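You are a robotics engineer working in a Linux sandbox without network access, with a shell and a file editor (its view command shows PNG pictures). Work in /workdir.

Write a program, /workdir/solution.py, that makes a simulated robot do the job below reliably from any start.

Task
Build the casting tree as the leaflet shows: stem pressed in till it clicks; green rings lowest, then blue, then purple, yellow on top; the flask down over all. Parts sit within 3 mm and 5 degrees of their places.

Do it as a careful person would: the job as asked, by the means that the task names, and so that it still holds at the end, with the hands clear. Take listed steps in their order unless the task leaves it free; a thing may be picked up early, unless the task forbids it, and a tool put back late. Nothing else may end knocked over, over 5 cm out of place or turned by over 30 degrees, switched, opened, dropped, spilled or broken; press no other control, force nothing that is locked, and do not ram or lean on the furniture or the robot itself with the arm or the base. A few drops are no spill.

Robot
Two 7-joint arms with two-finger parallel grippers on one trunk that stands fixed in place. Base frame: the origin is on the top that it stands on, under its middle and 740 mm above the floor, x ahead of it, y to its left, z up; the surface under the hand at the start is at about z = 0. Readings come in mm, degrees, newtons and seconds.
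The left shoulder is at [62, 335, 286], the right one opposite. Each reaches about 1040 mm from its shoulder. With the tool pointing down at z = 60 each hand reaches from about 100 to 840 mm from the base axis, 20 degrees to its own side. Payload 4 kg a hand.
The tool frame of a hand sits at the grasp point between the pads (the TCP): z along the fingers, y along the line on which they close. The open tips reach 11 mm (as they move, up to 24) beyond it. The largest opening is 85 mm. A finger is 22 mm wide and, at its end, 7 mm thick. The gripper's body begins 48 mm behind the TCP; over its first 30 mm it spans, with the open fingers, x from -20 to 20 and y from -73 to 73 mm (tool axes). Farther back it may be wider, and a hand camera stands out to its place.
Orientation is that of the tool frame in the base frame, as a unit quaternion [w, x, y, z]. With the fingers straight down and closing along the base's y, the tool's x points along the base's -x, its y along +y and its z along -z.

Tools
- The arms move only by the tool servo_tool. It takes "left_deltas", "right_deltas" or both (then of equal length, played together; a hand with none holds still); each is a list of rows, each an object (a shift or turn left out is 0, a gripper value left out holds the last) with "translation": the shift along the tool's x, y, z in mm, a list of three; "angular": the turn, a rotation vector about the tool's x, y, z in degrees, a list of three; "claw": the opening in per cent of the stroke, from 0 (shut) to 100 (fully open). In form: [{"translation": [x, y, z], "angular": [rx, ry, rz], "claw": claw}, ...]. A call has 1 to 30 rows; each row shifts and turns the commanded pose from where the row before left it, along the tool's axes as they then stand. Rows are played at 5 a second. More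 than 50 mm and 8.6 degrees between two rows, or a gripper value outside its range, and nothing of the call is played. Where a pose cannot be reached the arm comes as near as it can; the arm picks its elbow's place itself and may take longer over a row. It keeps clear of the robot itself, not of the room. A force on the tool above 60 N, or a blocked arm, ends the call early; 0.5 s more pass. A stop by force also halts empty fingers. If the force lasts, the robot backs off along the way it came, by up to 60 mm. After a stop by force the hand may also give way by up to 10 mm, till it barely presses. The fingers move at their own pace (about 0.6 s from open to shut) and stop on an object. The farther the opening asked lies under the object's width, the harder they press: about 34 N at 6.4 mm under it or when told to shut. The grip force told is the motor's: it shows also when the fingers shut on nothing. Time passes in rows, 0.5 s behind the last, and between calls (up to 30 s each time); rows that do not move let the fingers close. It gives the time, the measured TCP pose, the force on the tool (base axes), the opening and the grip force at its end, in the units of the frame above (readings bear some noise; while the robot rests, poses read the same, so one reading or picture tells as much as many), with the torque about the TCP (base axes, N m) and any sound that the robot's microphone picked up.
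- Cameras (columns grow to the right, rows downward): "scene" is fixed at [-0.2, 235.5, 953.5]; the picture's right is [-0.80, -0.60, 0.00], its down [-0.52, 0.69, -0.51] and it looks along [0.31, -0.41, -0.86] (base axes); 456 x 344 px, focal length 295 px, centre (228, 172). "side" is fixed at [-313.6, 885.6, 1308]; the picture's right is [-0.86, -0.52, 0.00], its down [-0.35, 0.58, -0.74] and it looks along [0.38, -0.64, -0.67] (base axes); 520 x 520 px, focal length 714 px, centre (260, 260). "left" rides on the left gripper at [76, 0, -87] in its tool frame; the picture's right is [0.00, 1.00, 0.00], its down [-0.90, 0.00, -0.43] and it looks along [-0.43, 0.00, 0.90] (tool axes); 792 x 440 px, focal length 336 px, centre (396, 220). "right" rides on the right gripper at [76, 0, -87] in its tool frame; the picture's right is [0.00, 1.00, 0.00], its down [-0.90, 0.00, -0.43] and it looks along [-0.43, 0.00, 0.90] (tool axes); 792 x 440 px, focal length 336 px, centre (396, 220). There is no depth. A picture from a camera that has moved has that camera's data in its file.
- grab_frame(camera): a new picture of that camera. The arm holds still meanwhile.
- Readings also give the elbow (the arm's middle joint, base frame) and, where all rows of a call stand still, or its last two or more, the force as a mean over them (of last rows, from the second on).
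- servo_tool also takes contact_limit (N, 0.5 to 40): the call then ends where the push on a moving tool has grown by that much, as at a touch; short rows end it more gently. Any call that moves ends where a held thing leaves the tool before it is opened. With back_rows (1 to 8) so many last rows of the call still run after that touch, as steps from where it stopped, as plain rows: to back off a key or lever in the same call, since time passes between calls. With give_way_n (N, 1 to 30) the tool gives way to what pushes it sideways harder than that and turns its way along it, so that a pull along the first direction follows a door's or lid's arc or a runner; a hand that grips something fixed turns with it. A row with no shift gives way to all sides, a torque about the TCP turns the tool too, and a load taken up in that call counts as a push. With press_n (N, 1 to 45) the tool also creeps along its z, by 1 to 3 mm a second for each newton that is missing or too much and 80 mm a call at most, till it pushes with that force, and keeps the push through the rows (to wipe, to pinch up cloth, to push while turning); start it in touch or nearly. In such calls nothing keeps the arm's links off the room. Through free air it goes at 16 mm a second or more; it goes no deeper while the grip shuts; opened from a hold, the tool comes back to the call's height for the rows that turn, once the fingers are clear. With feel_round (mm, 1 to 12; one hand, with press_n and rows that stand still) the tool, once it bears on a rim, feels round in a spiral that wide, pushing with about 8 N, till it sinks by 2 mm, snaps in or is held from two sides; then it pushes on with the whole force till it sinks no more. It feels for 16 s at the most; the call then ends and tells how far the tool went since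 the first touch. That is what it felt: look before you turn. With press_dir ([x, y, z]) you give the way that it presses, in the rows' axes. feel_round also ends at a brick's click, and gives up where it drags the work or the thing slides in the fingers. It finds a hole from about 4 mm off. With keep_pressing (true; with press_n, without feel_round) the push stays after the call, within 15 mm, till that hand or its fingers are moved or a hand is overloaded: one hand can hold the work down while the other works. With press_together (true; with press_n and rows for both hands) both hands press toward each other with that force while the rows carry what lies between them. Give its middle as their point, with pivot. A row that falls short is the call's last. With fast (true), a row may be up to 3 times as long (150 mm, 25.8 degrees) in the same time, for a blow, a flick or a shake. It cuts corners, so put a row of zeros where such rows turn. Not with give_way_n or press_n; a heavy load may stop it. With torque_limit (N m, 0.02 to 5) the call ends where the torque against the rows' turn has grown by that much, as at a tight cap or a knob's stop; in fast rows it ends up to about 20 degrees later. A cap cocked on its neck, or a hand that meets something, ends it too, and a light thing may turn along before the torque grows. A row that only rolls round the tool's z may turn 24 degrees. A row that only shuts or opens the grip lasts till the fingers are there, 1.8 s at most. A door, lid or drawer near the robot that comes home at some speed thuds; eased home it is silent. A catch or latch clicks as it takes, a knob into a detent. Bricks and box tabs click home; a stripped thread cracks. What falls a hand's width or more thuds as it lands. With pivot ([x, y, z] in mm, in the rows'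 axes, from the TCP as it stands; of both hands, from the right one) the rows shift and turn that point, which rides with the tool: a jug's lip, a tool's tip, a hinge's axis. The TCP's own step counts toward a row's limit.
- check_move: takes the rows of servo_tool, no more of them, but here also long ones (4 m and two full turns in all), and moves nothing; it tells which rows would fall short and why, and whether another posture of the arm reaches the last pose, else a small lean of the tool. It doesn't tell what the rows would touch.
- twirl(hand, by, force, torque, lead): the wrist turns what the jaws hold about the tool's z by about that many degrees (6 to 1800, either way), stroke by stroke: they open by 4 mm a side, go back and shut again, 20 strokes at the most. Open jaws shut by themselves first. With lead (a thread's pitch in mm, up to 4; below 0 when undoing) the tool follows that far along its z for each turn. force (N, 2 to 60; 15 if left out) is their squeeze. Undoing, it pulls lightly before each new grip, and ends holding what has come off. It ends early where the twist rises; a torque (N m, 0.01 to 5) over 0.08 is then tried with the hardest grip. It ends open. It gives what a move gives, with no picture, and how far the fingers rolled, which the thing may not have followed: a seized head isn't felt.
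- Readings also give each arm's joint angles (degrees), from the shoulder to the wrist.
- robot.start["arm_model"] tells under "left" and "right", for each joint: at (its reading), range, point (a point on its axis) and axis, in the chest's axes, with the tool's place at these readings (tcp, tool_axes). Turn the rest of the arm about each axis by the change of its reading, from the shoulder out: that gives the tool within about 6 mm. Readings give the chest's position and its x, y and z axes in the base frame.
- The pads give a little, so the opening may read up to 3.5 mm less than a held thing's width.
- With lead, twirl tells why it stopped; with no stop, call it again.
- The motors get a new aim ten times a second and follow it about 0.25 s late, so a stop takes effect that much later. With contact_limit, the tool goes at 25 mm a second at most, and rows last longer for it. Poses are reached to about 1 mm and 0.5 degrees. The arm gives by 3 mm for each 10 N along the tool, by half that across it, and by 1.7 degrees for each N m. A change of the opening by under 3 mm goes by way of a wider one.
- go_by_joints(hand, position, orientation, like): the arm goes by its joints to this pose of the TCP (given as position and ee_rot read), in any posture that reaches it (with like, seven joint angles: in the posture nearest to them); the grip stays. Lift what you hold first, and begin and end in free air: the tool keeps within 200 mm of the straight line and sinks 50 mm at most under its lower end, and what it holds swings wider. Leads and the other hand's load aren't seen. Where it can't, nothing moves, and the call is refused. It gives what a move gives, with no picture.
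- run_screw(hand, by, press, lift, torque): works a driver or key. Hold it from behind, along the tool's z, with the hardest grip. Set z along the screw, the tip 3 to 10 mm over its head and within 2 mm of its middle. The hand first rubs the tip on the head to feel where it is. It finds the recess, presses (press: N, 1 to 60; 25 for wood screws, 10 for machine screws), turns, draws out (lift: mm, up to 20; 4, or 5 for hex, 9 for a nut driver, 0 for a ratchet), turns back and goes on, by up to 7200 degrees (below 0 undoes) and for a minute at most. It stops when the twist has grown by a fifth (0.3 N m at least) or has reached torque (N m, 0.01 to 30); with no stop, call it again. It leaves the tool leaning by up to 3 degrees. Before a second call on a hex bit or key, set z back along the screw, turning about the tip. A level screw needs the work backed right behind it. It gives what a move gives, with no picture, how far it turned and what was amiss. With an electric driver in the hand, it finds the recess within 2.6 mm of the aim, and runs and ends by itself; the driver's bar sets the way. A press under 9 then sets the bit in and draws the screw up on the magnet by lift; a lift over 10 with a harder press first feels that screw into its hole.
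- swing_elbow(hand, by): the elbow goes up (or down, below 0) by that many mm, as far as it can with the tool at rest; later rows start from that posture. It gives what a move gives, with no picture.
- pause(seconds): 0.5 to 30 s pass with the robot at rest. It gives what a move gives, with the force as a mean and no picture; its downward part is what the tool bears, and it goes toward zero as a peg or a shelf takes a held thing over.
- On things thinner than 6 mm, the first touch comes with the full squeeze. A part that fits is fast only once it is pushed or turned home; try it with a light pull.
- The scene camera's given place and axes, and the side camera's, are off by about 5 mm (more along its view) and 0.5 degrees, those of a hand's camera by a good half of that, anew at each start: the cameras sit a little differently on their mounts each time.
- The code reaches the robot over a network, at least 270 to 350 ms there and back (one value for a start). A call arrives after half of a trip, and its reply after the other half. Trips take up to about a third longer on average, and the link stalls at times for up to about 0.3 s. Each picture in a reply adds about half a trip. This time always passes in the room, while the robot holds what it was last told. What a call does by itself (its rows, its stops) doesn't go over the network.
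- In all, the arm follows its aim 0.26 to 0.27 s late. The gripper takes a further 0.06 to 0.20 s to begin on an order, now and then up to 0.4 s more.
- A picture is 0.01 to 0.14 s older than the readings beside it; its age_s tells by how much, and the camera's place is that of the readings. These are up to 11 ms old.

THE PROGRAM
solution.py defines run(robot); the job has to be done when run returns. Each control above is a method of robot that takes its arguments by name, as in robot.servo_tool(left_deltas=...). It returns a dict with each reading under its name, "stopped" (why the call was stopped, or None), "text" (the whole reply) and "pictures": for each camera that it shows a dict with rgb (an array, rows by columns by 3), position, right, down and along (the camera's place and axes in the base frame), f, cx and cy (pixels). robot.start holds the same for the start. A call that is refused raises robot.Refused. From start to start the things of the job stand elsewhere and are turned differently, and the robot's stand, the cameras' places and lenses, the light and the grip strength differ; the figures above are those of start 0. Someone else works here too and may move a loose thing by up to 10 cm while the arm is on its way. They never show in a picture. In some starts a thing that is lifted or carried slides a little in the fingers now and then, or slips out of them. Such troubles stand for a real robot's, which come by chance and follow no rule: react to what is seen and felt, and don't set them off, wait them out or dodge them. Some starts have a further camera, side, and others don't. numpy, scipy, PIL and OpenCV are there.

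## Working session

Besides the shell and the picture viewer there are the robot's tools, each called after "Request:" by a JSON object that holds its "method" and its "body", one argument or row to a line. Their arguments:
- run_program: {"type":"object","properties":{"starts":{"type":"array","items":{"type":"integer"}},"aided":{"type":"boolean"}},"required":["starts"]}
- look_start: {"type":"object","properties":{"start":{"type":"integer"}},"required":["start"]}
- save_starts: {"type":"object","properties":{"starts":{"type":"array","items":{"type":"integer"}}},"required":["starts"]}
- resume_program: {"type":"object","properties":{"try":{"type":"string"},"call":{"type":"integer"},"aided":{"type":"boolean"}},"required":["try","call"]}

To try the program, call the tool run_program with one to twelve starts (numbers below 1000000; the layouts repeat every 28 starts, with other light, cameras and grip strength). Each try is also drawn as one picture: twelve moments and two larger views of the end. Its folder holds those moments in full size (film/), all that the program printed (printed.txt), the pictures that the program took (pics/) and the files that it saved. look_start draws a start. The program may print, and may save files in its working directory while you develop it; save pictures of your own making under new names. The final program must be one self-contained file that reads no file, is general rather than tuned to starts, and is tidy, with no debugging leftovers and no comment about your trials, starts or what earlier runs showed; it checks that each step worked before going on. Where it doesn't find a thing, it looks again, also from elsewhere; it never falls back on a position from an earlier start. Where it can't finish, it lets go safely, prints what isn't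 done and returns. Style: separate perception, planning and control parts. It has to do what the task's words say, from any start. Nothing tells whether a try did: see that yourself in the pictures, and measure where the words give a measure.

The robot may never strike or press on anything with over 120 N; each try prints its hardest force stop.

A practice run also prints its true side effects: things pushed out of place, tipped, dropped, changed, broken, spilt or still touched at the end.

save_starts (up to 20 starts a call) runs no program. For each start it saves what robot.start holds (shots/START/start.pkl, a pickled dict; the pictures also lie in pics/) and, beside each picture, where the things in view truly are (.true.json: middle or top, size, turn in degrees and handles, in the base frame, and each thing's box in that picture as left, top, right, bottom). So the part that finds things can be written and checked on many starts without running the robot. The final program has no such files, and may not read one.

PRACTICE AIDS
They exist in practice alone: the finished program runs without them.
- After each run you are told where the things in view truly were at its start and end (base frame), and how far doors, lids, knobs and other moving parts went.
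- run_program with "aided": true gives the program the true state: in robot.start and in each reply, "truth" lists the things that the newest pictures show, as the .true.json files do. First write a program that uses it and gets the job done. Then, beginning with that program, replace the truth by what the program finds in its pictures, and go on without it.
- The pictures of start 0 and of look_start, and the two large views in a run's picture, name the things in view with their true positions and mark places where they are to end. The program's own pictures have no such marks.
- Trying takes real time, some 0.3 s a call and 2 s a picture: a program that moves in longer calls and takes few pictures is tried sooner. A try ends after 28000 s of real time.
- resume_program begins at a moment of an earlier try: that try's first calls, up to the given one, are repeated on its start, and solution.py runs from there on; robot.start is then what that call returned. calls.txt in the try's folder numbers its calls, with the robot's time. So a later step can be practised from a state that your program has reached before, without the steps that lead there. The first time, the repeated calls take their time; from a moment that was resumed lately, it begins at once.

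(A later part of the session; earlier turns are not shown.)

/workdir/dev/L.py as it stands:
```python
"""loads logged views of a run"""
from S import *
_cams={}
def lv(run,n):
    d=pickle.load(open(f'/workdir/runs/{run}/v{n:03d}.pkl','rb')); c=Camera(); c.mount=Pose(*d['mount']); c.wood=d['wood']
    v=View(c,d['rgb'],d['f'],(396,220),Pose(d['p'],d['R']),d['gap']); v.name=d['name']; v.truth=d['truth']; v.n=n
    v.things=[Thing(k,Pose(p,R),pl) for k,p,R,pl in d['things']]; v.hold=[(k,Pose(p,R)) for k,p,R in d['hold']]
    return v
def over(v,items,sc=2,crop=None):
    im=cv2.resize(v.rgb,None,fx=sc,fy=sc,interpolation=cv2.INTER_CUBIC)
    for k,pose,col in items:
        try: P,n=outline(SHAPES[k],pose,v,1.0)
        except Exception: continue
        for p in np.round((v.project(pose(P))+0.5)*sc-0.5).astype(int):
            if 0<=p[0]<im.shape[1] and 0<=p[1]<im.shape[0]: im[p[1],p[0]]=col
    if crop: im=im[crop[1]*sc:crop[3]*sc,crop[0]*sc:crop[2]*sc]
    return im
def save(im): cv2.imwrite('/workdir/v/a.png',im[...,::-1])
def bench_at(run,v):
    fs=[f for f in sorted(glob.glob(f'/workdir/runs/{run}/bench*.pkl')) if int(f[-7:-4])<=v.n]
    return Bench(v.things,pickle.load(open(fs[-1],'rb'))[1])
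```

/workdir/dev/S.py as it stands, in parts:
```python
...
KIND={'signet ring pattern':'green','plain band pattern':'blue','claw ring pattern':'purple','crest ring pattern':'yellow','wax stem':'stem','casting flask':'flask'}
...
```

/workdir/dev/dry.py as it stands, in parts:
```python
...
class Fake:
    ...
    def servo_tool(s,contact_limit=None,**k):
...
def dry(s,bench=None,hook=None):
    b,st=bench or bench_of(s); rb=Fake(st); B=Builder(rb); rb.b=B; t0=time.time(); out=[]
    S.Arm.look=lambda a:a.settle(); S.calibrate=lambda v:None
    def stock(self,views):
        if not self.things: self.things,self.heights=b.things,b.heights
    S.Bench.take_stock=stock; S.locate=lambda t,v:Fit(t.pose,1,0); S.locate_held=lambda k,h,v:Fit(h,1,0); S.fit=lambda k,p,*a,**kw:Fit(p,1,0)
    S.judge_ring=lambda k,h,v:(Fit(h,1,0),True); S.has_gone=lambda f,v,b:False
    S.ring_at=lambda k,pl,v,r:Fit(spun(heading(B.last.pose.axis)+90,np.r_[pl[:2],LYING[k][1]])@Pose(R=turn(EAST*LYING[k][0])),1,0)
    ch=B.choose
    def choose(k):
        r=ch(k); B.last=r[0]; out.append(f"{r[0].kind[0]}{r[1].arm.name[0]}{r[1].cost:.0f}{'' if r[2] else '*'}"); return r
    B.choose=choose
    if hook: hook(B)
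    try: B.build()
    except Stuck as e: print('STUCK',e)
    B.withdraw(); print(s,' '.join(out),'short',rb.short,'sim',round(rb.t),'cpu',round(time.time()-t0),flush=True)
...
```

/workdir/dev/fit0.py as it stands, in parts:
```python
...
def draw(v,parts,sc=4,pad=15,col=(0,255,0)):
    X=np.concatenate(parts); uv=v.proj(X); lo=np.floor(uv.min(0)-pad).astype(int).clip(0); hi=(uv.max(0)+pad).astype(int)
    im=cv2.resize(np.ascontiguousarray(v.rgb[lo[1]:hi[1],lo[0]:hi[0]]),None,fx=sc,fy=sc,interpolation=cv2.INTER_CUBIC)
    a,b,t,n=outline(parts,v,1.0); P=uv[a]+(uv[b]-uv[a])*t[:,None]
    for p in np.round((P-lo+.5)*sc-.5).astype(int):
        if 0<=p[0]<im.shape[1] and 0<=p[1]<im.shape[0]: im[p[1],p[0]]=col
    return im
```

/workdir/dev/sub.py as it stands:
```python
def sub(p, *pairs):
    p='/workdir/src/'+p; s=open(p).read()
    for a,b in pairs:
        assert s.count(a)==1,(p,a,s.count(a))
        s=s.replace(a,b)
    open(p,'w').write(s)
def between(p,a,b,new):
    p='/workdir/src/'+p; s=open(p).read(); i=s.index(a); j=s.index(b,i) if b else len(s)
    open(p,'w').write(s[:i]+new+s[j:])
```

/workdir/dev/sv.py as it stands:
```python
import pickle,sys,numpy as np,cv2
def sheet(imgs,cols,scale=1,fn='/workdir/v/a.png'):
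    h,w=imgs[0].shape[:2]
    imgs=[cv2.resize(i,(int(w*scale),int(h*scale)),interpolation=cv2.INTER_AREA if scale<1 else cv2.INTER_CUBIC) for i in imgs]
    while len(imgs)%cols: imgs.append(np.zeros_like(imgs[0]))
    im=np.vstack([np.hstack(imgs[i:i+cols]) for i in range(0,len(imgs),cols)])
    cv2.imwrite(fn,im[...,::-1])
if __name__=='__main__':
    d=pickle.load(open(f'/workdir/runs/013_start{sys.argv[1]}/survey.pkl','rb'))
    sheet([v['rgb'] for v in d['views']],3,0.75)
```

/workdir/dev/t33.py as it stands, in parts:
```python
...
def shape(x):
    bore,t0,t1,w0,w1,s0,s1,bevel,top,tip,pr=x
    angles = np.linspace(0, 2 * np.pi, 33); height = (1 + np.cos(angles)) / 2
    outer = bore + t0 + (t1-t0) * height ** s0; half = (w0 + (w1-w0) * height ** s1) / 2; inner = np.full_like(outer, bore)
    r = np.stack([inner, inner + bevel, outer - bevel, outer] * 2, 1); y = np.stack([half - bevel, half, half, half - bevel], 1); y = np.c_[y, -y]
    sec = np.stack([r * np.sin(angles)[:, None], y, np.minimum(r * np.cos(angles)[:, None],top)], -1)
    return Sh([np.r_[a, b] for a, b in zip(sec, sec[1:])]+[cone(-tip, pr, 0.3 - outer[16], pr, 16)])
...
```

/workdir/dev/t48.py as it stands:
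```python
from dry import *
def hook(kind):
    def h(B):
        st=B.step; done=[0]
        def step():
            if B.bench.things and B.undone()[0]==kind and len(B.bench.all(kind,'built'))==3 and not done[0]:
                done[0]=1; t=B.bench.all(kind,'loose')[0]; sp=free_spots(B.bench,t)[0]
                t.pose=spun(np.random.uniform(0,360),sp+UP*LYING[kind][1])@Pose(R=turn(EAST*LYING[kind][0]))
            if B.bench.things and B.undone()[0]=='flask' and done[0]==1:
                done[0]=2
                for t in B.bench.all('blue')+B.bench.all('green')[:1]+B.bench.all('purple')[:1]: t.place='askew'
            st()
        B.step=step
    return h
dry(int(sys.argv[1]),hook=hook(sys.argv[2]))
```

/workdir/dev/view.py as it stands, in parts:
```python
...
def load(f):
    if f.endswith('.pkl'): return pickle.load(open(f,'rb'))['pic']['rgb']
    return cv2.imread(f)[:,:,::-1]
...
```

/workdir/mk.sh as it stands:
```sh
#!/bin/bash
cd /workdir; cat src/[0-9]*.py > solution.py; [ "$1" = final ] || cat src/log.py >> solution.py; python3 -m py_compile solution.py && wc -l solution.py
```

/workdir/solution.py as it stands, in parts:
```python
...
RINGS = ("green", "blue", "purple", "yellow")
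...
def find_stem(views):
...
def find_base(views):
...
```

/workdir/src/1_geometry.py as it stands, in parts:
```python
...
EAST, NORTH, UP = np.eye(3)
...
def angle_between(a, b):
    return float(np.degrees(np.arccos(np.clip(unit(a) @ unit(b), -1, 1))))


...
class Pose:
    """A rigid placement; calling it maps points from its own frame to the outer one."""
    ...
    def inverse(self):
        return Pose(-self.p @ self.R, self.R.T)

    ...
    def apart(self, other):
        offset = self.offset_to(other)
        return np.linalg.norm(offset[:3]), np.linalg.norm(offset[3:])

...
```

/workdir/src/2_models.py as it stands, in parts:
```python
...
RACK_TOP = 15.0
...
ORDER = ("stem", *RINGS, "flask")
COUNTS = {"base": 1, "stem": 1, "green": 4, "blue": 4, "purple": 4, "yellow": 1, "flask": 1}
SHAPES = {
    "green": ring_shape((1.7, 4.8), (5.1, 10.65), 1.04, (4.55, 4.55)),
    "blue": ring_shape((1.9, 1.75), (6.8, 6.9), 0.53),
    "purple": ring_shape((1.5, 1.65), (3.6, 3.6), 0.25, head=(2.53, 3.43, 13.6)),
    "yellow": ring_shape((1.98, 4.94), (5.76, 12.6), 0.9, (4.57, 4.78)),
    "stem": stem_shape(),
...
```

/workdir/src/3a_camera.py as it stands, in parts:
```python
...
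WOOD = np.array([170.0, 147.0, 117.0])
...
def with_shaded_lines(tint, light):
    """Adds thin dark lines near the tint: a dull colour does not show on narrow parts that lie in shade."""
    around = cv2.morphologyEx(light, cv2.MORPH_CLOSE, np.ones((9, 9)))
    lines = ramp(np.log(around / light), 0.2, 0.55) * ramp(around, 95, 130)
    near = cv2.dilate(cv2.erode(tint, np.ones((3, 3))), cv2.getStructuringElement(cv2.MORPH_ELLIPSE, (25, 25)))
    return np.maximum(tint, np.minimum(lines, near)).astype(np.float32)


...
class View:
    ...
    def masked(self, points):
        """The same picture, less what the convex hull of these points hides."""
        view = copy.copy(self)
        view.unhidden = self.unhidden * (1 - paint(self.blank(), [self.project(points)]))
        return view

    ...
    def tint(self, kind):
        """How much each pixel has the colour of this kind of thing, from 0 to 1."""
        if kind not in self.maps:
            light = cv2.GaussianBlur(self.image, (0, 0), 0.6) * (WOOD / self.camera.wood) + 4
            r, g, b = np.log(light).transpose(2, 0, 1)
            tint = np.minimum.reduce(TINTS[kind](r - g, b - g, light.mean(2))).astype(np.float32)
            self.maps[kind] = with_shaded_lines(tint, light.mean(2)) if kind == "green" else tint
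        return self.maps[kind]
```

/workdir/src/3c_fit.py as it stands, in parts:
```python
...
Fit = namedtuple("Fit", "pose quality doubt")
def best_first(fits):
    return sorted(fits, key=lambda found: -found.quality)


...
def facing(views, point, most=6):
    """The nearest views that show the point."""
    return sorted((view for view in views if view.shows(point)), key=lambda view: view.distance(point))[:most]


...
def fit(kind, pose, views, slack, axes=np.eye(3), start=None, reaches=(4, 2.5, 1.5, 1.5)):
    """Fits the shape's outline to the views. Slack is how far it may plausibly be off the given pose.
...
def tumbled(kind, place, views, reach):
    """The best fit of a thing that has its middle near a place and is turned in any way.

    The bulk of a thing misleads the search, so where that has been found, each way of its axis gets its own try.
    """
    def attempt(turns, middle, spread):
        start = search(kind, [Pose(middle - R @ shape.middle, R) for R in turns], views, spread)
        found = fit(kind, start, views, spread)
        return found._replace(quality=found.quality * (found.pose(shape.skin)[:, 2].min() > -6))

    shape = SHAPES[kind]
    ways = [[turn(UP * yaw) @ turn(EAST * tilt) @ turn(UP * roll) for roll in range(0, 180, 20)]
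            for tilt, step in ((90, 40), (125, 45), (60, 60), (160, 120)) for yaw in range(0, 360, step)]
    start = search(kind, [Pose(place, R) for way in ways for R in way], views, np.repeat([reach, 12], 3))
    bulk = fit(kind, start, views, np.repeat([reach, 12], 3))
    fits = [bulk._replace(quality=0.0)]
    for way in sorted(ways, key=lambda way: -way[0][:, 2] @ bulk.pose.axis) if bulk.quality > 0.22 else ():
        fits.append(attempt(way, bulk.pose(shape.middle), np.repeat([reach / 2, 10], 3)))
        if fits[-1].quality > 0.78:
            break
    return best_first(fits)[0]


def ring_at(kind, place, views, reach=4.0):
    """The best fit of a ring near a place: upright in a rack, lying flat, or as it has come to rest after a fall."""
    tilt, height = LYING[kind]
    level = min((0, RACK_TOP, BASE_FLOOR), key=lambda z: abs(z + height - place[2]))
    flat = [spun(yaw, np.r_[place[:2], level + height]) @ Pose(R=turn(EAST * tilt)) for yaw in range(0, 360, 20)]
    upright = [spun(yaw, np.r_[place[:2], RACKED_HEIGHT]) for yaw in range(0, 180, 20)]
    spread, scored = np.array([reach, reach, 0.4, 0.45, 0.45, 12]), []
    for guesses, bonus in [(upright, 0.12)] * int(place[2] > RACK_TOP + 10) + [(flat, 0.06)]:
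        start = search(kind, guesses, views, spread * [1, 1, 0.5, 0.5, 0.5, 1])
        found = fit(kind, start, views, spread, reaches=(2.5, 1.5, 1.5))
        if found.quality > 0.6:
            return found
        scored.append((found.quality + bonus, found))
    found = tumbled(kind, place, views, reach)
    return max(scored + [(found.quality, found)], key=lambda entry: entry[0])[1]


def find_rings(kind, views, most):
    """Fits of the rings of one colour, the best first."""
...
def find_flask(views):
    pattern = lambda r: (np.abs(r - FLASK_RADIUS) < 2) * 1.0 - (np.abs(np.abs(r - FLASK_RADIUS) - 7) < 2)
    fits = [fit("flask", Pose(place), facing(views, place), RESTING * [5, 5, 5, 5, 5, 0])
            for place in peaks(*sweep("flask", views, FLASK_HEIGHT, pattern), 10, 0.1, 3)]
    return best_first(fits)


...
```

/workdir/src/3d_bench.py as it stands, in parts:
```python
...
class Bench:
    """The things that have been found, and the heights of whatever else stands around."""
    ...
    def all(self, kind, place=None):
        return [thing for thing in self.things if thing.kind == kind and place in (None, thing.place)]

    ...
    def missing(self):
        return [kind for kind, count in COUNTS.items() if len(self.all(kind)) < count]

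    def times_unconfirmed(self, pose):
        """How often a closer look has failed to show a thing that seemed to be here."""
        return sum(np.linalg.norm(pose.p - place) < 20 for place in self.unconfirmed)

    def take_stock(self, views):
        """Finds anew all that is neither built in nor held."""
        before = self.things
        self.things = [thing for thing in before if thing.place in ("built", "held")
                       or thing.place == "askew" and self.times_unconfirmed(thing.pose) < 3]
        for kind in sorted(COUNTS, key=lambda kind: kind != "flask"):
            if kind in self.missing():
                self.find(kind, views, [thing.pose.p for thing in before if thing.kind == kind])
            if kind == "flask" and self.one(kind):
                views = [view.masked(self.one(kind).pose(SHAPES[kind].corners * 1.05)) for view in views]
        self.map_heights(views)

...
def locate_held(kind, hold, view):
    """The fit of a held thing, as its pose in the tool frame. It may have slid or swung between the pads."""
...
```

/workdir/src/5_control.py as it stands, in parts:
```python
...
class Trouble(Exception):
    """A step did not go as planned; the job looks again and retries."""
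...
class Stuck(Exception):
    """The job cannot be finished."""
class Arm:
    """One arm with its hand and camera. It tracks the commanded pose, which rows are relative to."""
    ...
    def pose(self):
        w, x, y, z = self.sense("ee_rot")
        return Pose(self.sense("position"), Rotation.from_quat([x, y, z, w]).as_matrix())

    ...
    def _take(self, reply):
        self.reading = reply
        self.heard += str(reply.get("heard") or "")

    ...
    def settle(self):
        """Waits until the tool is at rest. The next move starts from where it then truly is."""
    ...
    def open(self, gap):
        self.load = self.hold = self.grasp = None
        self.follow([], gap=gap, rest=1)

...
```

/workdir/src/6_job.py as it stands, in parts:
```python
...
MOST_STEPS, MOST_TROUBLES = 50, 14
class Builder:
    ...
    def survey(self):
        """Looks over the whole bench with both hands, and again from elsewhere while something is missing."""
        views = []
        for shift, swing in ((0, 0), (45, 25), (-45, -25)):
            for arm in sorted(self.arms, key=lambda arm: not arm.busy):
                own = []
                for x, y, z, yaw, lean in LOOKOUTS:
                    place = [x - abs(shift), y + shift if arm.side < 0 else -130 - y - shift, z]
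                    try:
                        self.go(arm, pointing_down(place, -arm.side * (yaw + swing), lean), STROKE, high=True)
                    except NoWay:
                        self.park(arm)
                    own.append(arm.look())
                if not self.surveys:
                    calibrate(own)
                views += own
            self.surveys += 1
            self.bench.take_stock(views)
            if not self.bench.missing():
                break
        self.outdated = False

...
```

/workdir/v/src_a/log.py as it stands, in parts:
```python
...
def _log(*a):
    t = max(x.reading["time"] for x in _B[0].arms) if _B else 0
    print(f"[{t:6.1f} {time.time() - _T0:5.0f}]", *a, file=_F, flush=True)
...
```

```bash
cd /workdir/dev; python3 - <<'E'
from sub import *
sub('3c_fit.py',('''    spread, scored = np.array([reach, reach, 0.4, 0.45, 0.45, 12]), []
    for guesses, bonus in [(upright, 0.12)] * int(place[2] > RACK_TOP + 10) + [(flat, 0.06)]:
''','''    spread, fits = np.array([reach, reach, 0.4, 0.45, 0.45, 12]), []
    for guesses in (upright, flat) if place[2] > RACK_TOP + 10 else (flat,):
'''),('''        found = fit(kind, start, views, spread, reaches=(2.5, 1.5, 1.5))
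        if found.quality > 0.6:
            return found
        scored.append((found.quality + bonus, found))
    found = tumbled(kind, place, views, reach)
    return max(scored + [(found.quality, found)], key=lambda entry: entry[0])[1]
''','''        fits.append(fit(kind, start, views, spread, reaches=(2.5, 1.5, 1.5)))
        if fits[-1].quality > 0.6:
            return fits[-1]
    return best_first(fits + [tumbled(kind, place, views, reach)])[0]
'''),('''    The bulk of a thing misleads the search, so where that has been found, each way of its axis gets its own try.
''','''    The bulk of a thing misleads the search, so where that has been found, each way of its axis gets its own try.
    So free a fit also suits what is no part at all, and its quality counts for less.
'''),('''        return found._replace(quality=found.quality * (found.pose(shape.skin)[:, 2].min() > -6))
''','''        return found._replace(quality=(found.quality - 0.14) * (found.pose(shape.skin)[:, 2].min() > -6))
'''),('> 0.78:','> 0.63:'),('if bulk.quality > 0.22 else','if bulk.quality > 0.27 else'))
E
cat > ../src/t_drop.py <<'E'

_LIMIT = 7000; MOST_TROUBLES = 40; MOST_STEPS = 100
_follow = Arm.follow; _plan = {}; _said = []
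def _f(arm, poses, **k):
    poses = list(poses); b = _B[0]
    if not _plan:
        rng = np.random.default_rng(int(abs(arm.robot.start['left_position'][0]) * 100) + _SEED)
        _plan.update({(kind, i): rng.random() ** 1.5 for kind in ORDER for i in range(COUNTS[kind]) if rng.random() < _SHARE.get(kind, _SHARE['ring'])}); _plan[0] = 0
    key = arm.load and (arm.load.kind, len(b.bench.all(arm.load.kind, 'built')))
    if key and key in _plan and k.get('rest') == 3:
        n = int(_plan.pop(key) * (len(poses) + 1)); _follow(arm, poses[:n], rest=1)
        arm.robot.servo_tool(**{arm.deltas: [{'claw': min(100, (arm.gap + 14) / .85)}, {}, {}, {}]}); arm._take(arm.robot.servo_tool(**{arm.deltas: [{'claw': 0}]})); arm.settle()
        _log("DROPPED", key, n, len(poses), arm.pose.p.round()); _said.clear(); raise Trouble("test drop")
    return _follow(arm, poses, **k)
Arm.follow = _f
def print(*a, _p=print, **k):
    if 'file' in k: return _p(*a, **k)
    _said.append(a[0])
    if a[0].startswith("Trying"):
        if _said[-3:] == [a[0]] * 3 or len(_said) > 7: raise Stuck("repeats: " + a[0])
    else: _p(*a)
E
export OMP_NUM_THREADS=1 OPENBLAS_NUM_THREADS=1; cat > t70.py <<'E'
"""first-survey regression against truth"""
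from L import *
for r in sys.argv[1:]:
    V=[lv(r,i) for i in range(1,13)]; b=Bench(); t0=time.time(); b.take_stock(V); T=[t for v in V for t in v.truth if t['name'] in KIND]; bad=[]
    for th in b.things:
        if th.kind=='base': continue
        c=th.pose(-UP*{'stem':51.5,'flask':76,'blue':9.9}.get(th.kind,8.7)); t=min((t for t in T if KIND[t['name']]==th.kind),key=lambda t:np.linalg.norm(t['centre']-c))
        d=np.linalg.norm(t['centre']-c); a=angle_between(th.pose.axis,UP)-t['tilt']
        if d>4.5 or abs(a)>5: bad.append((th.kind,round(d,1),round(a)))
    print(r,'missing',b.missing(),'bad',bad,'%.0fs'%(time.time()-t0),flush=True)
E
cd ../runs; A=$(ls -d 021_* 022_* 018_*); cd ../dev; echo $A | xargs -n 13 -P 2 timeout 560 python3 t70.py
```

```text
021_start120 missing ['base', 'stem', 'purple', 'flask'] bad [('green', np.float64(5.4), 0), ('green', np.float64(5.1), 0), ('green', np.float64(4.8), 1), ('blue', np.float64(4.7), 1)] 50s
018_start0 missing ['base', 'stem', 'green', 'purple', 'flask'] bad [('green', np.float64(9.1), 0), ('yellow', np.float64(10.7), 7)] 56s
021_start122 missing ['stem', 'purple', 'flask'] bad [('blue', np.float64(6.0), 21)] 69s
018_start1 missing ['base', 'flask'] bad [('blue', np.float64(12.5), 159), ('purple', np.float64(12.0), 177), ('purple', np.float64(11.7), 175), ('purple', np.float64(4.6), 4)] 83s
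018_start13 missing ['base', 'stem', 'green', 'blue', 'purple', 'flask'] bad [('blue', np.float64(30.5), 149), ('yellow', np.float64(570.1), 33)] 49s
021_start123 missing [] bad [] 81s
018_start14 missing ['flask'] bad [] 75s
021_start124 missing ['base', 'stem', 'flask'] bad [('green', np.float64(14.7), 155), ('green', np.float64(10.1), 153), ('green', np.float64(7.9), 2), ('blue', np.float64(11.7), 154), ('blue', np.float64(10.6), 147)] 70s
018_start18 missing ['green', 'blue'] bad [('stem', np.float64(6.6), 0), ('blue', np.float64(23.6), 163)] 69s
021_start127 missing ['base', 'stem', 'purple'] bad [('green', np.float64(5.7), 43), ('green', np.float64(4.0), 13), ('blue', np.float64(4.6), 1)] 63s
021_start128 missing ['base', 'stem', 'blue', 'purple', 'flask'] bad [('purple', np.float64(11.2), 0), ('purple', np.float64(11.3), 0), ('yellow', np.float64(667.9), -25)] 45s
018_start23 missing ['stem', 'green'] bad [('green', np.float64(24.4), 166), ('green', np.float64(5.6), 1), ('blue', np.float64(16.3), 168)] 83s
021_start129 missing ['base'] bad [('flask', np.float64(5.2), 0)] 75s
018_start3 missing ['stem', 'green', 'blue', 'purple'] bad [('green', np.float64(4.6), 0)] 53s
021_start131 missing ['stem', 'flask'] bad [('yellow', np.float64(592.6), 34)] 69s
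018_start4 missing ['stem', 'blue', 'purple'] bad [('green', np.float64(4.5), 1), ('green', np.float64(10.3), 2), ('blue', np.float64(10.7), 165)] 61s
Still running in the background as job /tmp/bash_jobs.1000/432d92e0c1d6 (pid 2796).
```

```bash
kill -- -$(cat /tmp/bash_jobs.1000/432d92e0c1d6/pid) 2>/dev/null; cd /workdir/dev; export OMP_NUM_THREADS=1 OPENBLAS_NUM_THREADS=1; python3 - <<'E'
s=open('t70.py').read()
s=s.replace("b=Bench(); t0","cams={}\n    for i in range(13,200):\n        try: v=lv(r,i); cams.setdefault(v.name,v.camera)\n        except FileNotFoundError: break\n        if len(cams)==2: break\n    if len(cams)<2: continue\n    for v in V: v.camera=cams[v.name]\n    b=Bench(); t0").replace("round(d,1)","round(float(d),1)")
open('t70.py','w').write(s)
E
cd ../runs; A=$(ls -d 021_* 022_* 018_*); cd ../dev; echo $A | xargs -n 14 -P 2 timeout 560 python3 t70.py
```

```text
018_start0 missing [] bad [] 26s
021_start122 missing [] bad [] 37s
018_start1 missing [] bad [] 29s
021_start123 missing [] bad [] 43s
018_start14 missing [] bad [] 28s
021_start124 missing [] bad [] 37s
018_start18 missing [] bad [] 64s
021_start127 missing [] bad [] 57s
018_start23 missing [] bad [] 30s
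021_start128 missing [] bad [] 19s
018_start4 missing [] bad [] 18s
021_start129 missing [] bad [] 19s
018_start6 missing [] bad [] 26s
021_start132 missing ['purple'] bad [] 36s
018_start7 missing [] bad [] 32s
021_start133 missing [] bad [] 18s
022_start134 missing [] bad [] 19s
018_start9 missing ['purple'] bad [] 33s
022_start136 missing [] bad [] 20s
022_start138 missing [] bad [] 29s
```

```bash
cd /workdir; grep -h -m2 STOCK runs/021_start132/log.txt runs/018_start9/log.txt | cut -c1-60; ./mk.sh; (cat src/t_drop.py; echo "_SEED = 1; _SHARE = dict(ring=0.5, stem=0.35, flask=0)") >> solution.py; python3 -m py_compile solution.py; cd dev; export OMP_NUM_THREADS=1 OPENBLAS_NUM_THREADS=1; sed -i 's/S.ring_at=lambda/S.Arm.holds_load=True; S.ring_at=lambda/' dry.py; (timeout 500 python3 dry.py 7 2 &  timeout 500 python3 t48.py; wait) 2>&1 | tail
```

```text
[ 119.1   307] STOCK missing [] [('base', [349.0, -50.0, -1.
[ 111.5   307] STOCK missing [] [('base', [300.0, -50.0, -1.
[1388.3  1756] STOCK missing [] [('base', [300.0, -50.0, -1.
2034 solution.py
Traceback (most recent call last):
  File "/workdir/dev/t48.py", line 15, in <module>
    dry(int(sys.argv[1]),hook=hook(sys.argv[2]))
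            ~~~~~~~~^^^
IndexError: list index out of range
7 sl1 gl5 gl5 gr6 gr4 br5 br5 bl5 bl4 pr5 pl6 pl6 pl6 yr6 fr2 short 8 sim 1215 cpu 23
2 sl2 gl5 gr5 gr5 gl4 bl5 bl5 br5 br3 pr4 pr4 pr5 pr3 yr6 fr2 short 0 sim 1165 cpu 23
```

```bash
cd /workdir/dev; export OMP_NUM_THREADS=1 OPENBLAS_NUM_THREADS=1; cat > t71.py <<'E'
from L import *
def first(r):
    V=[lv(r,i) for i in range(1,13)]; cams={}
    for i in range(13,200):
        v=lv(r,i); cams.setdefault(v.name,v.camera)
        if len(cams)==2: break
    for v in V: v.camera=cams[v.name]
    return V
if __name__=='__main__':
  rows=[]
  for r in sys.argv[1:]:
    V=first(r); fl=find_flask(V)[0].pose; W=[v.masked(fl(SHAPES['flask'].corners*1.05)) for v in V]
    for X in (V,W):
        F=find_rings('purple',X,4); print(r,[(f.pose.p.round().tolist(),round(float(f.quality),2),round(angle_between(f.pose.axis,UP))) for f in F])
    print({tuple(t['centre']) for v in V for t in v.truth if t['name'].startswith('claw')})
    T=sorted({tuple(t['centre']) for v in V for t in v.truth if t['name'].startswith('claw')}); 
    c=max(T,key=lambda c:min(np.linalg.norm(f.pose.p-c) for f in F if f.quality>0.25)); P=Pose(np.array(c)+UP*9)
    rows.append(np.hstack(([draw(v,SHAPES['purple'],P,size=200,pad=20) for v in facing(W,P.p)]*6)[:6]))
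  save(np.vstack(rows))
E
python3 t71.py 021_start132 018_start9
```

```text
021_start132 [([143.0, -198.0, 34.0], 0.67, 0), ([166.0, -74.0, 35.0], 0.37, 0), ([151.0, -157.0, 35.0], 0.36, 1), ([162.0, -123.0, 48.0], 0.25, 39), ([194.0, -560.0, 19.0], 0.17, 88), ([554.0, -194.0, 36.0], 0.17, 1), ([268.0, -565.0, 3.0], 0.0, 88)]
021_start132 [([143.0, -198.0, 34.0], 0.67, 0), ([166.0, -74.0, 35.0], 0.37, 0), ([151.0, -157.0, 35.0], 0.36, 1), ([162.0, -123.0, 48.0], 0.25, 39), ([194.0, -560.0, 19.0], 0.17, 88), ([554.0, -194.0, 36.0], 0.17, 1), ([268.0, -565.0, 3.0], 0.0, 88)]
{(166.0, -75.0, 26.0), (143.0, -199.0, 26.0), (150.0, -157.0, 26.0), (158.0, -116.0, 26.0)}
018_start9 [([92.0, -223.0, 35.0], 0.65, 0), ([99.0, -181.0, 34.0], 0.43, 0), ([116.0, -99.0, 35.0], 0.32, 1), ([108.0, -140.0, 35.0], 0.23, 1), ([509.0, -201.0, 57.0], 0.17, 135), ([150.0, -562.0, 18.0], 0.07, 88), ([220.0, -548.0, 18.0], 0.0, 88)]
018_start9 [([92.0, -223.0, 35.0], 0.65, 0), ([99.0, -181.0, 34.0], 0.43, 0), ([116.0, -99.0, 35.0], 0.32, 1), ([108.0, -140.0, 35.0], 0.23, 1), ([509.0, -201.0, 57.0], 0.17, 135), ([150.0, -562.0, 18.0], 0.07, 88), ([220.0, -548.0, 18.0], 0.0, 88)]
{(98.0, -182.0, 26.0), (114.0, -99.0, 26.0), (90.0, -223.0, 26.0), (106.0, -140.0, 26.0)}
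```

View /workdir/v/a.png

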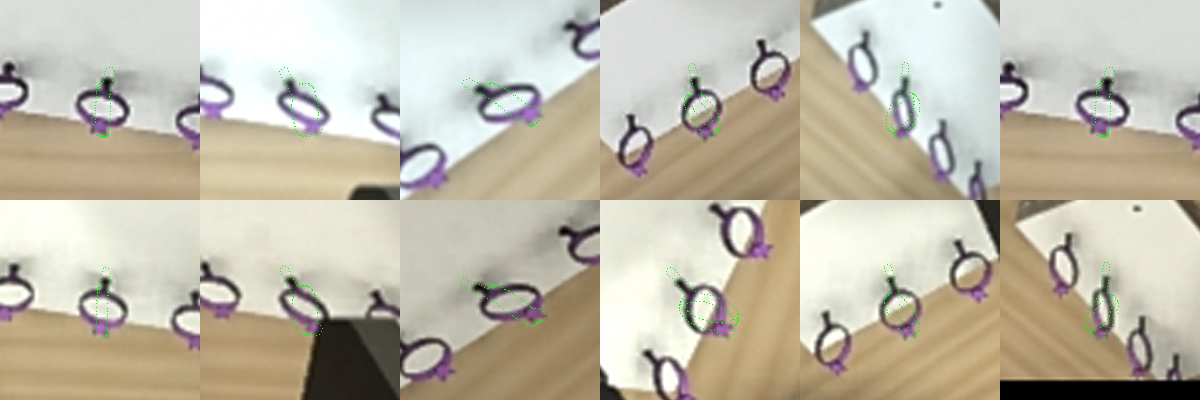

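```bash
cd /workdir/dev; export OMP_NUM_THREADS=1 OPENBLAS_NUM_THREADS=1; cat > t72.py <<'E'
from t71 import *
import S,re
S.tumbled=lambda k,p,v,r:Fit(Pose(p),0,0)
def shaded(v,k):
    w=copy.copy(v); w.maps={}; t=w.tint(k); light=(cv2.GaussianBlur(w.image,(0,0),0.6)*(WOOD/w.camera.wood)+4).mean(2)
    w.maps[k]=with_shaded_lines(t,light); return w
for r in sys.argv[1:]:
    try: V=first(r)
    except FileNotFoundError: continue
    out=[]
    for X in (V,[shaded(v,'purple') for v in V]):
        out.append(' '.join('%.2f'%f.quality for f in find_rings('purple',X,4)[:5]))
    L=open(f'/workdir/runs/{r}/log.txt').read(); D=[];J=[]
    for n in map(int,re.findall(r' held (\d+)',L)):
        v=lv(r,n)
        if v.hold and v.hold[0][0]=='purple':
            a,b=[locate_held('purple',v.hold[0][1],x) for x in (v,shaded(v,'purple'))]; D.append([a.quality,b.quality,*a.pose.apart(b.pose)])
    for n in map(int,re.findall(r' judge (\d+) purple',L)[:4]):
        v=lv(r,n); t=[t for t in v.things if t.kind=='purple' and t.place=='built']; t=min(t,key=lambda t:np.linalg.norm(v.tool.inverse()(t.pose.p)[:2]))
        a,b=[fit('purple',t.pose,[x],np.array([1,1,1,3,3,5]),t.pose.R,reaches=(5,3,1.5,1.5)) for x in (v,shaded(v,'purple'))]; J.append([a.quality,b.quality,*a.pose.apart(b.pose)])
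    print(r[-8:],' | '.join(out),'held',np.r_[np.mean(D,0)[:2],np.max(D,0)[2:]] if D else '','judge',np.r_[np.mean(J,0)[:2],np.max(J,0)[2:]] if J else '',flush=True)
E
cd ../runs; A=$(ls -d 021_* 018_start9 022_start137); cd ../dev; echo $A | xargs -n 7 -P 2 timeout 560 python3 t72.py
```

```text
Traceback (most recent call last):
  File "/workdir/dev/t72.py", line 15, in <module>
    v=lv(r,n)
  File "/workdir/dev/L.py", line 5, in lv
    d=pickle.load(open(f'/workdir/runs/{run}/v{n:03d}.pkl','rb')); c=Camera(); c.mount=Pose(*d['mount']); c.wood=d['wood']
                  ~~~~^^^^^^^^^^^^^^^^^^^^^^^^^^^^^^^^^^^^^^^^^^
FileNotFoundError: [Errno 2] No such file or directory: '/workdir/runs/021_start128/v035.pkl'
Traceback (most recent call last):
  File "/workdir/dev/t72.py", line 15, in <module>
    v=lv(r,n)
  File "/workdir/dev/L.py", line 5, in lv
    d=pickle.load(open(f'/workdir/runs/{run}/v{n:03d}.pkl','rb')); c=Camera(); c.mount=Pose(*d['mount']); c.wood=d['wood']
                  ~~~~^^^^^^^^^^^^^^^^^^^^^^^^^^^^^^^^^^^^^^^^^^
FileNotFoundError: [Errno 2] No such file or directory: '/workdir/runs/018_start9/v035.pkl'
```

```bash
cd /workdir/dev; export OMP_NUM_THREADS=1 OPENBLAS_NUM_THREADS=1; for r in ../runs/021_start128 ../runs/021_start114 ../runs/022_start134; do ls $r/v*.pkl | wc -l; done; df -h /workdir | tail -1; python3 - <<'E'
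s=open('t72.py').read()
s=s.replace("        v=lv(r,n)\n","        if not os.path.exists(f'/workdir/runs/{r}/v{n:03d}.pkl'): continue\n        v=lv(r,n)\n").replace("        v=lv(r,n); t=[","        if not os.path.exists(f'/workdir/runs/{r}/v{n:03d}.pkl'): continue\n        v=lv(r,n); t=[")
open('t72.py','w').write(s)
E
cd ../runs; A=$(ls -d 021_* 018_start9 022_start137); cd ../dev; echo $A | xargs -n 7 -P 2 timeout 560 python3 t72.py
```

```text
85
78
418
/dev/vda        252G  7.3G   74G   9% /
start128 0.82 0.76 0.73 0.65 0.17 | 0.90 0.89 0.88 0.87 0.17 held [0.93 0.93 0.03 0.07] judge [0.82 0.82 0.05 0.31]
8_start9 0.65 0.43 0.32 0.23 0.11 | 0.85 0.77 0.75 0.73 0.16 held [0.94 0.94 0.03 0.1 ] judge [0.79 0.79 0.13 0.54]
start129 0.70 0.67 0.64 0.61 0.13 | 0.88 0.88 0.87 0.84 0.16 held [0.93 0.93 0.06 0.14] judge [0.84 0.83 0.06 0.41]
start122 0.71 0.64 0.60 0.58 0.13 | 0.89 0.88 0.84 0.84 0.15 held [0.95 0.95 0.01 0.06] judge [0.79 0.79 0.01 0.33]
start132 0.67 0.37 0.36 0.21 0.17 | 0.86 0.79 0.79 0.76 0.19 held [0.95 0.95 0.08 0.1 ] judge [0.8  0.81 0.1  0.21]
start123 0.75 0.72 0.69 0.68 0.18 | 0.89 0.89 0.88 0.88 0.17 held  judge 
start133 0.88 0.87 0.85 0.84 0.12 | 0.93 0.92 0.91 0.89 0.12 held [0.94 0.93 0.01 0.08] judge [0.81 0.79 0.08 0.33]
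start124 0.86 0.84 0.79 0.79 0.15 | 0.91 0.91 0.90 0.89 0.12 held [0.92 0.92 0.12 0.13] judge [0.68 0.67 0.02 0.23]
start127 0.41 0.39 0.32 0.27 0.15 | 0.81 0.80 0.78 0.77 0.16 held [0.95 0.95 0.02 0.09] judge [0.8  0.79 0.04 0.39]
```

```bash
cd /workdir/dev; export OMP_NUM_THREADS=1 OPENBLAS_NUM_THREADS=1; python3 - <<'E'
from sub import *
sub('3a_camera.py',('if kind == "green" else tint','if kind in ("green", "purple") else tint'))
sub('3d_bench.py',('''    def take_stock(''','''    def in_doubt(self):
        """Whether something is missing, or has only been found where a closer look did not show it."""
        return bool(self.missing()) or any(self.times_unconfirmed(thing.pose) for thing in self.things
                                           if thing.place == "loose")

    def take_stock('''))
sub('6_job.py',('            if not self.bench.missing():\n','            if not self.bench.in_doubt():\n'),
('again from elsewhere while something is missing."""','again from elsewhere while something is in doubt."""'))
E
cat > t73.py <<'E'
from t71 import *
import S
S.tumbled=lambda k,p,v,r:Fit(Pose(p),0,0)
for r in sys.argv[1:]:
    try: V=first(r)
    except FileNotFoundError: continue
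    F=find_flask(V); W=[v.masked(F[0].pose(SHAPES['flask'].corners*1.05)) for v in V]
    o=['flask %.2f'%F[0].quality,'base %.2f'%find_base(W)[0].quality,'stem %.2f'%find_stem(W)[0].quality]
    for k in RINGS:
        q=[f.quality for f in find_rings(k,W,COUNTS[k])]+[0]; o.append('%s %.2f/%.2f'%(k,q[COUNTS[k]-1],q[COUNTS[k]]))
    print(r[-8:],*o,flush=True)
E
cd ../runs; A=$(ls -d 021_* 018_* 022_*); cd ../dev; echo $A | xargs -n 14 -P 2 timeout 560 python3 t73.py; cd ..; ./mk.sh; (cat src/t_drop.py; echo "_SEED = 1; _SHARE = dict(ring=0.5, stem=0.35, flask=0)") >> solution.py; python3 -m py_compile solution.py
```

```text
start122 flask 0.77 base 0.90 stem 0.90 green 0.87/0.07 blue 0.86/0.21 purple 0.84/0.15 yellow 0.62/0.18
8_start0 flask 0.74 base 0.87 stem 0.98 green 0.83/0.00 blue 0.82/0.20 purple 0.86/0.12 yellow 0.63/0.22
start123 flask 0.90 base 0.83 stem 0.98 green 0.80/0.09 blue 0.74/0.22 purple 0.88/0.17 yellow 0.59/0.28
8_start1 flask 0.66 base 0.83 stem 0.96 green 0.83/0.16 blue 0.86/0.20 purple 0.86/0.15 yellow 0.56/0.24
start124 flask 0.63 base 0.83 stem 0.95 green 0.88/0.00 blue 0.85/0.14 purple 0.89/0.12 yellow 0.58/0.22
_start14 flask 0.75 base 0.82 stem 0.96 green 0.87/0.08 blue 0.81/0.18 purple 0.85/0.13 yellow 0.56/0.13
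_start18 flask 0.86 base 0.75 stem 0.87 green 0.84/0.08 blue 0.80/0.20 purple 0.79/0.14 yellow 0.63/0.28
start127 flask 0.76 base 0.87 stem 0.93 green 0.82/0.08 blue 0.76/0.20 purple 0.77/0.16 yellow 0.58/0.11
_start23 flask 0.76 base 0.92 stem 0.96 green 0.85/0.09 blue 0.86/0.15 purple 0.89/0.11 yellow 0.60/0.21
start128 flask 0.72 base 0.79 stem 0.98 green 0.82/0.09 blue 0.78/0.20 purple 0.87/0.17 yellow 0.56/0.25
start129 flask 0.76 base 0.88 stem 0.99 green 0.89/0.04 blue 0.91/0.14 purple 0.84/0.16 yellow 0.62/0.23
8_start4 flask 0.78 base 0.83 stem 0.97 green 0.89/0.08 blue 0.83/0.16 purple 0.83/0.16 yellow 0.62/0.29
start132 flask 0.70 base 0.87 stem 0.96 green 0.81/0.07 blue 0.68/0.23 purple 0.76/0.19 yellow 0.75/0.27
8_start6 flask 0.78 base 0.84 stem 0.97 green 0.89/0.07 blue 0.86/0.15 purple 0.87/0.17 yellow 0.33/0.25
start133 flask 0.80 base 0.85 stem 0.97 green 0.89/0.09 blue 0.79/0.20 purple 0.89/0.12 yellow 0.42/0.23
8_start7 flask 0.75 base 0.83 stem 0.88 green 0.86/0.10 blue 0.82/0.17 purple 0.78/0.12 yellow 0.45/0.20
start134 flask 0.74 base 0.85 stem 0.98 green 0.86/0.10 blue 0.85/0.15 purple 0.85/0.17 yellow 0.63/0.31
8_start9 flask 0.85 base 0.84 stem 0.95 green 0.88/0.10 blue 0.84/0.17 purple 0.73/0.16 yellow 0.42/0.18
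start136 flask 0.75 base 0.84 stem 0.91 green 0.84/0.10 blue 0.75/0.22 purple 0.88/0.19 yellow 0.63/0.29
start138 flask 0.79 base 0.82 stem 0.96 green 0.81/0.06 blue 0.76/0.18 purple 0.85/0.11 yellow 0.56/0.33
2039 solution.py
```

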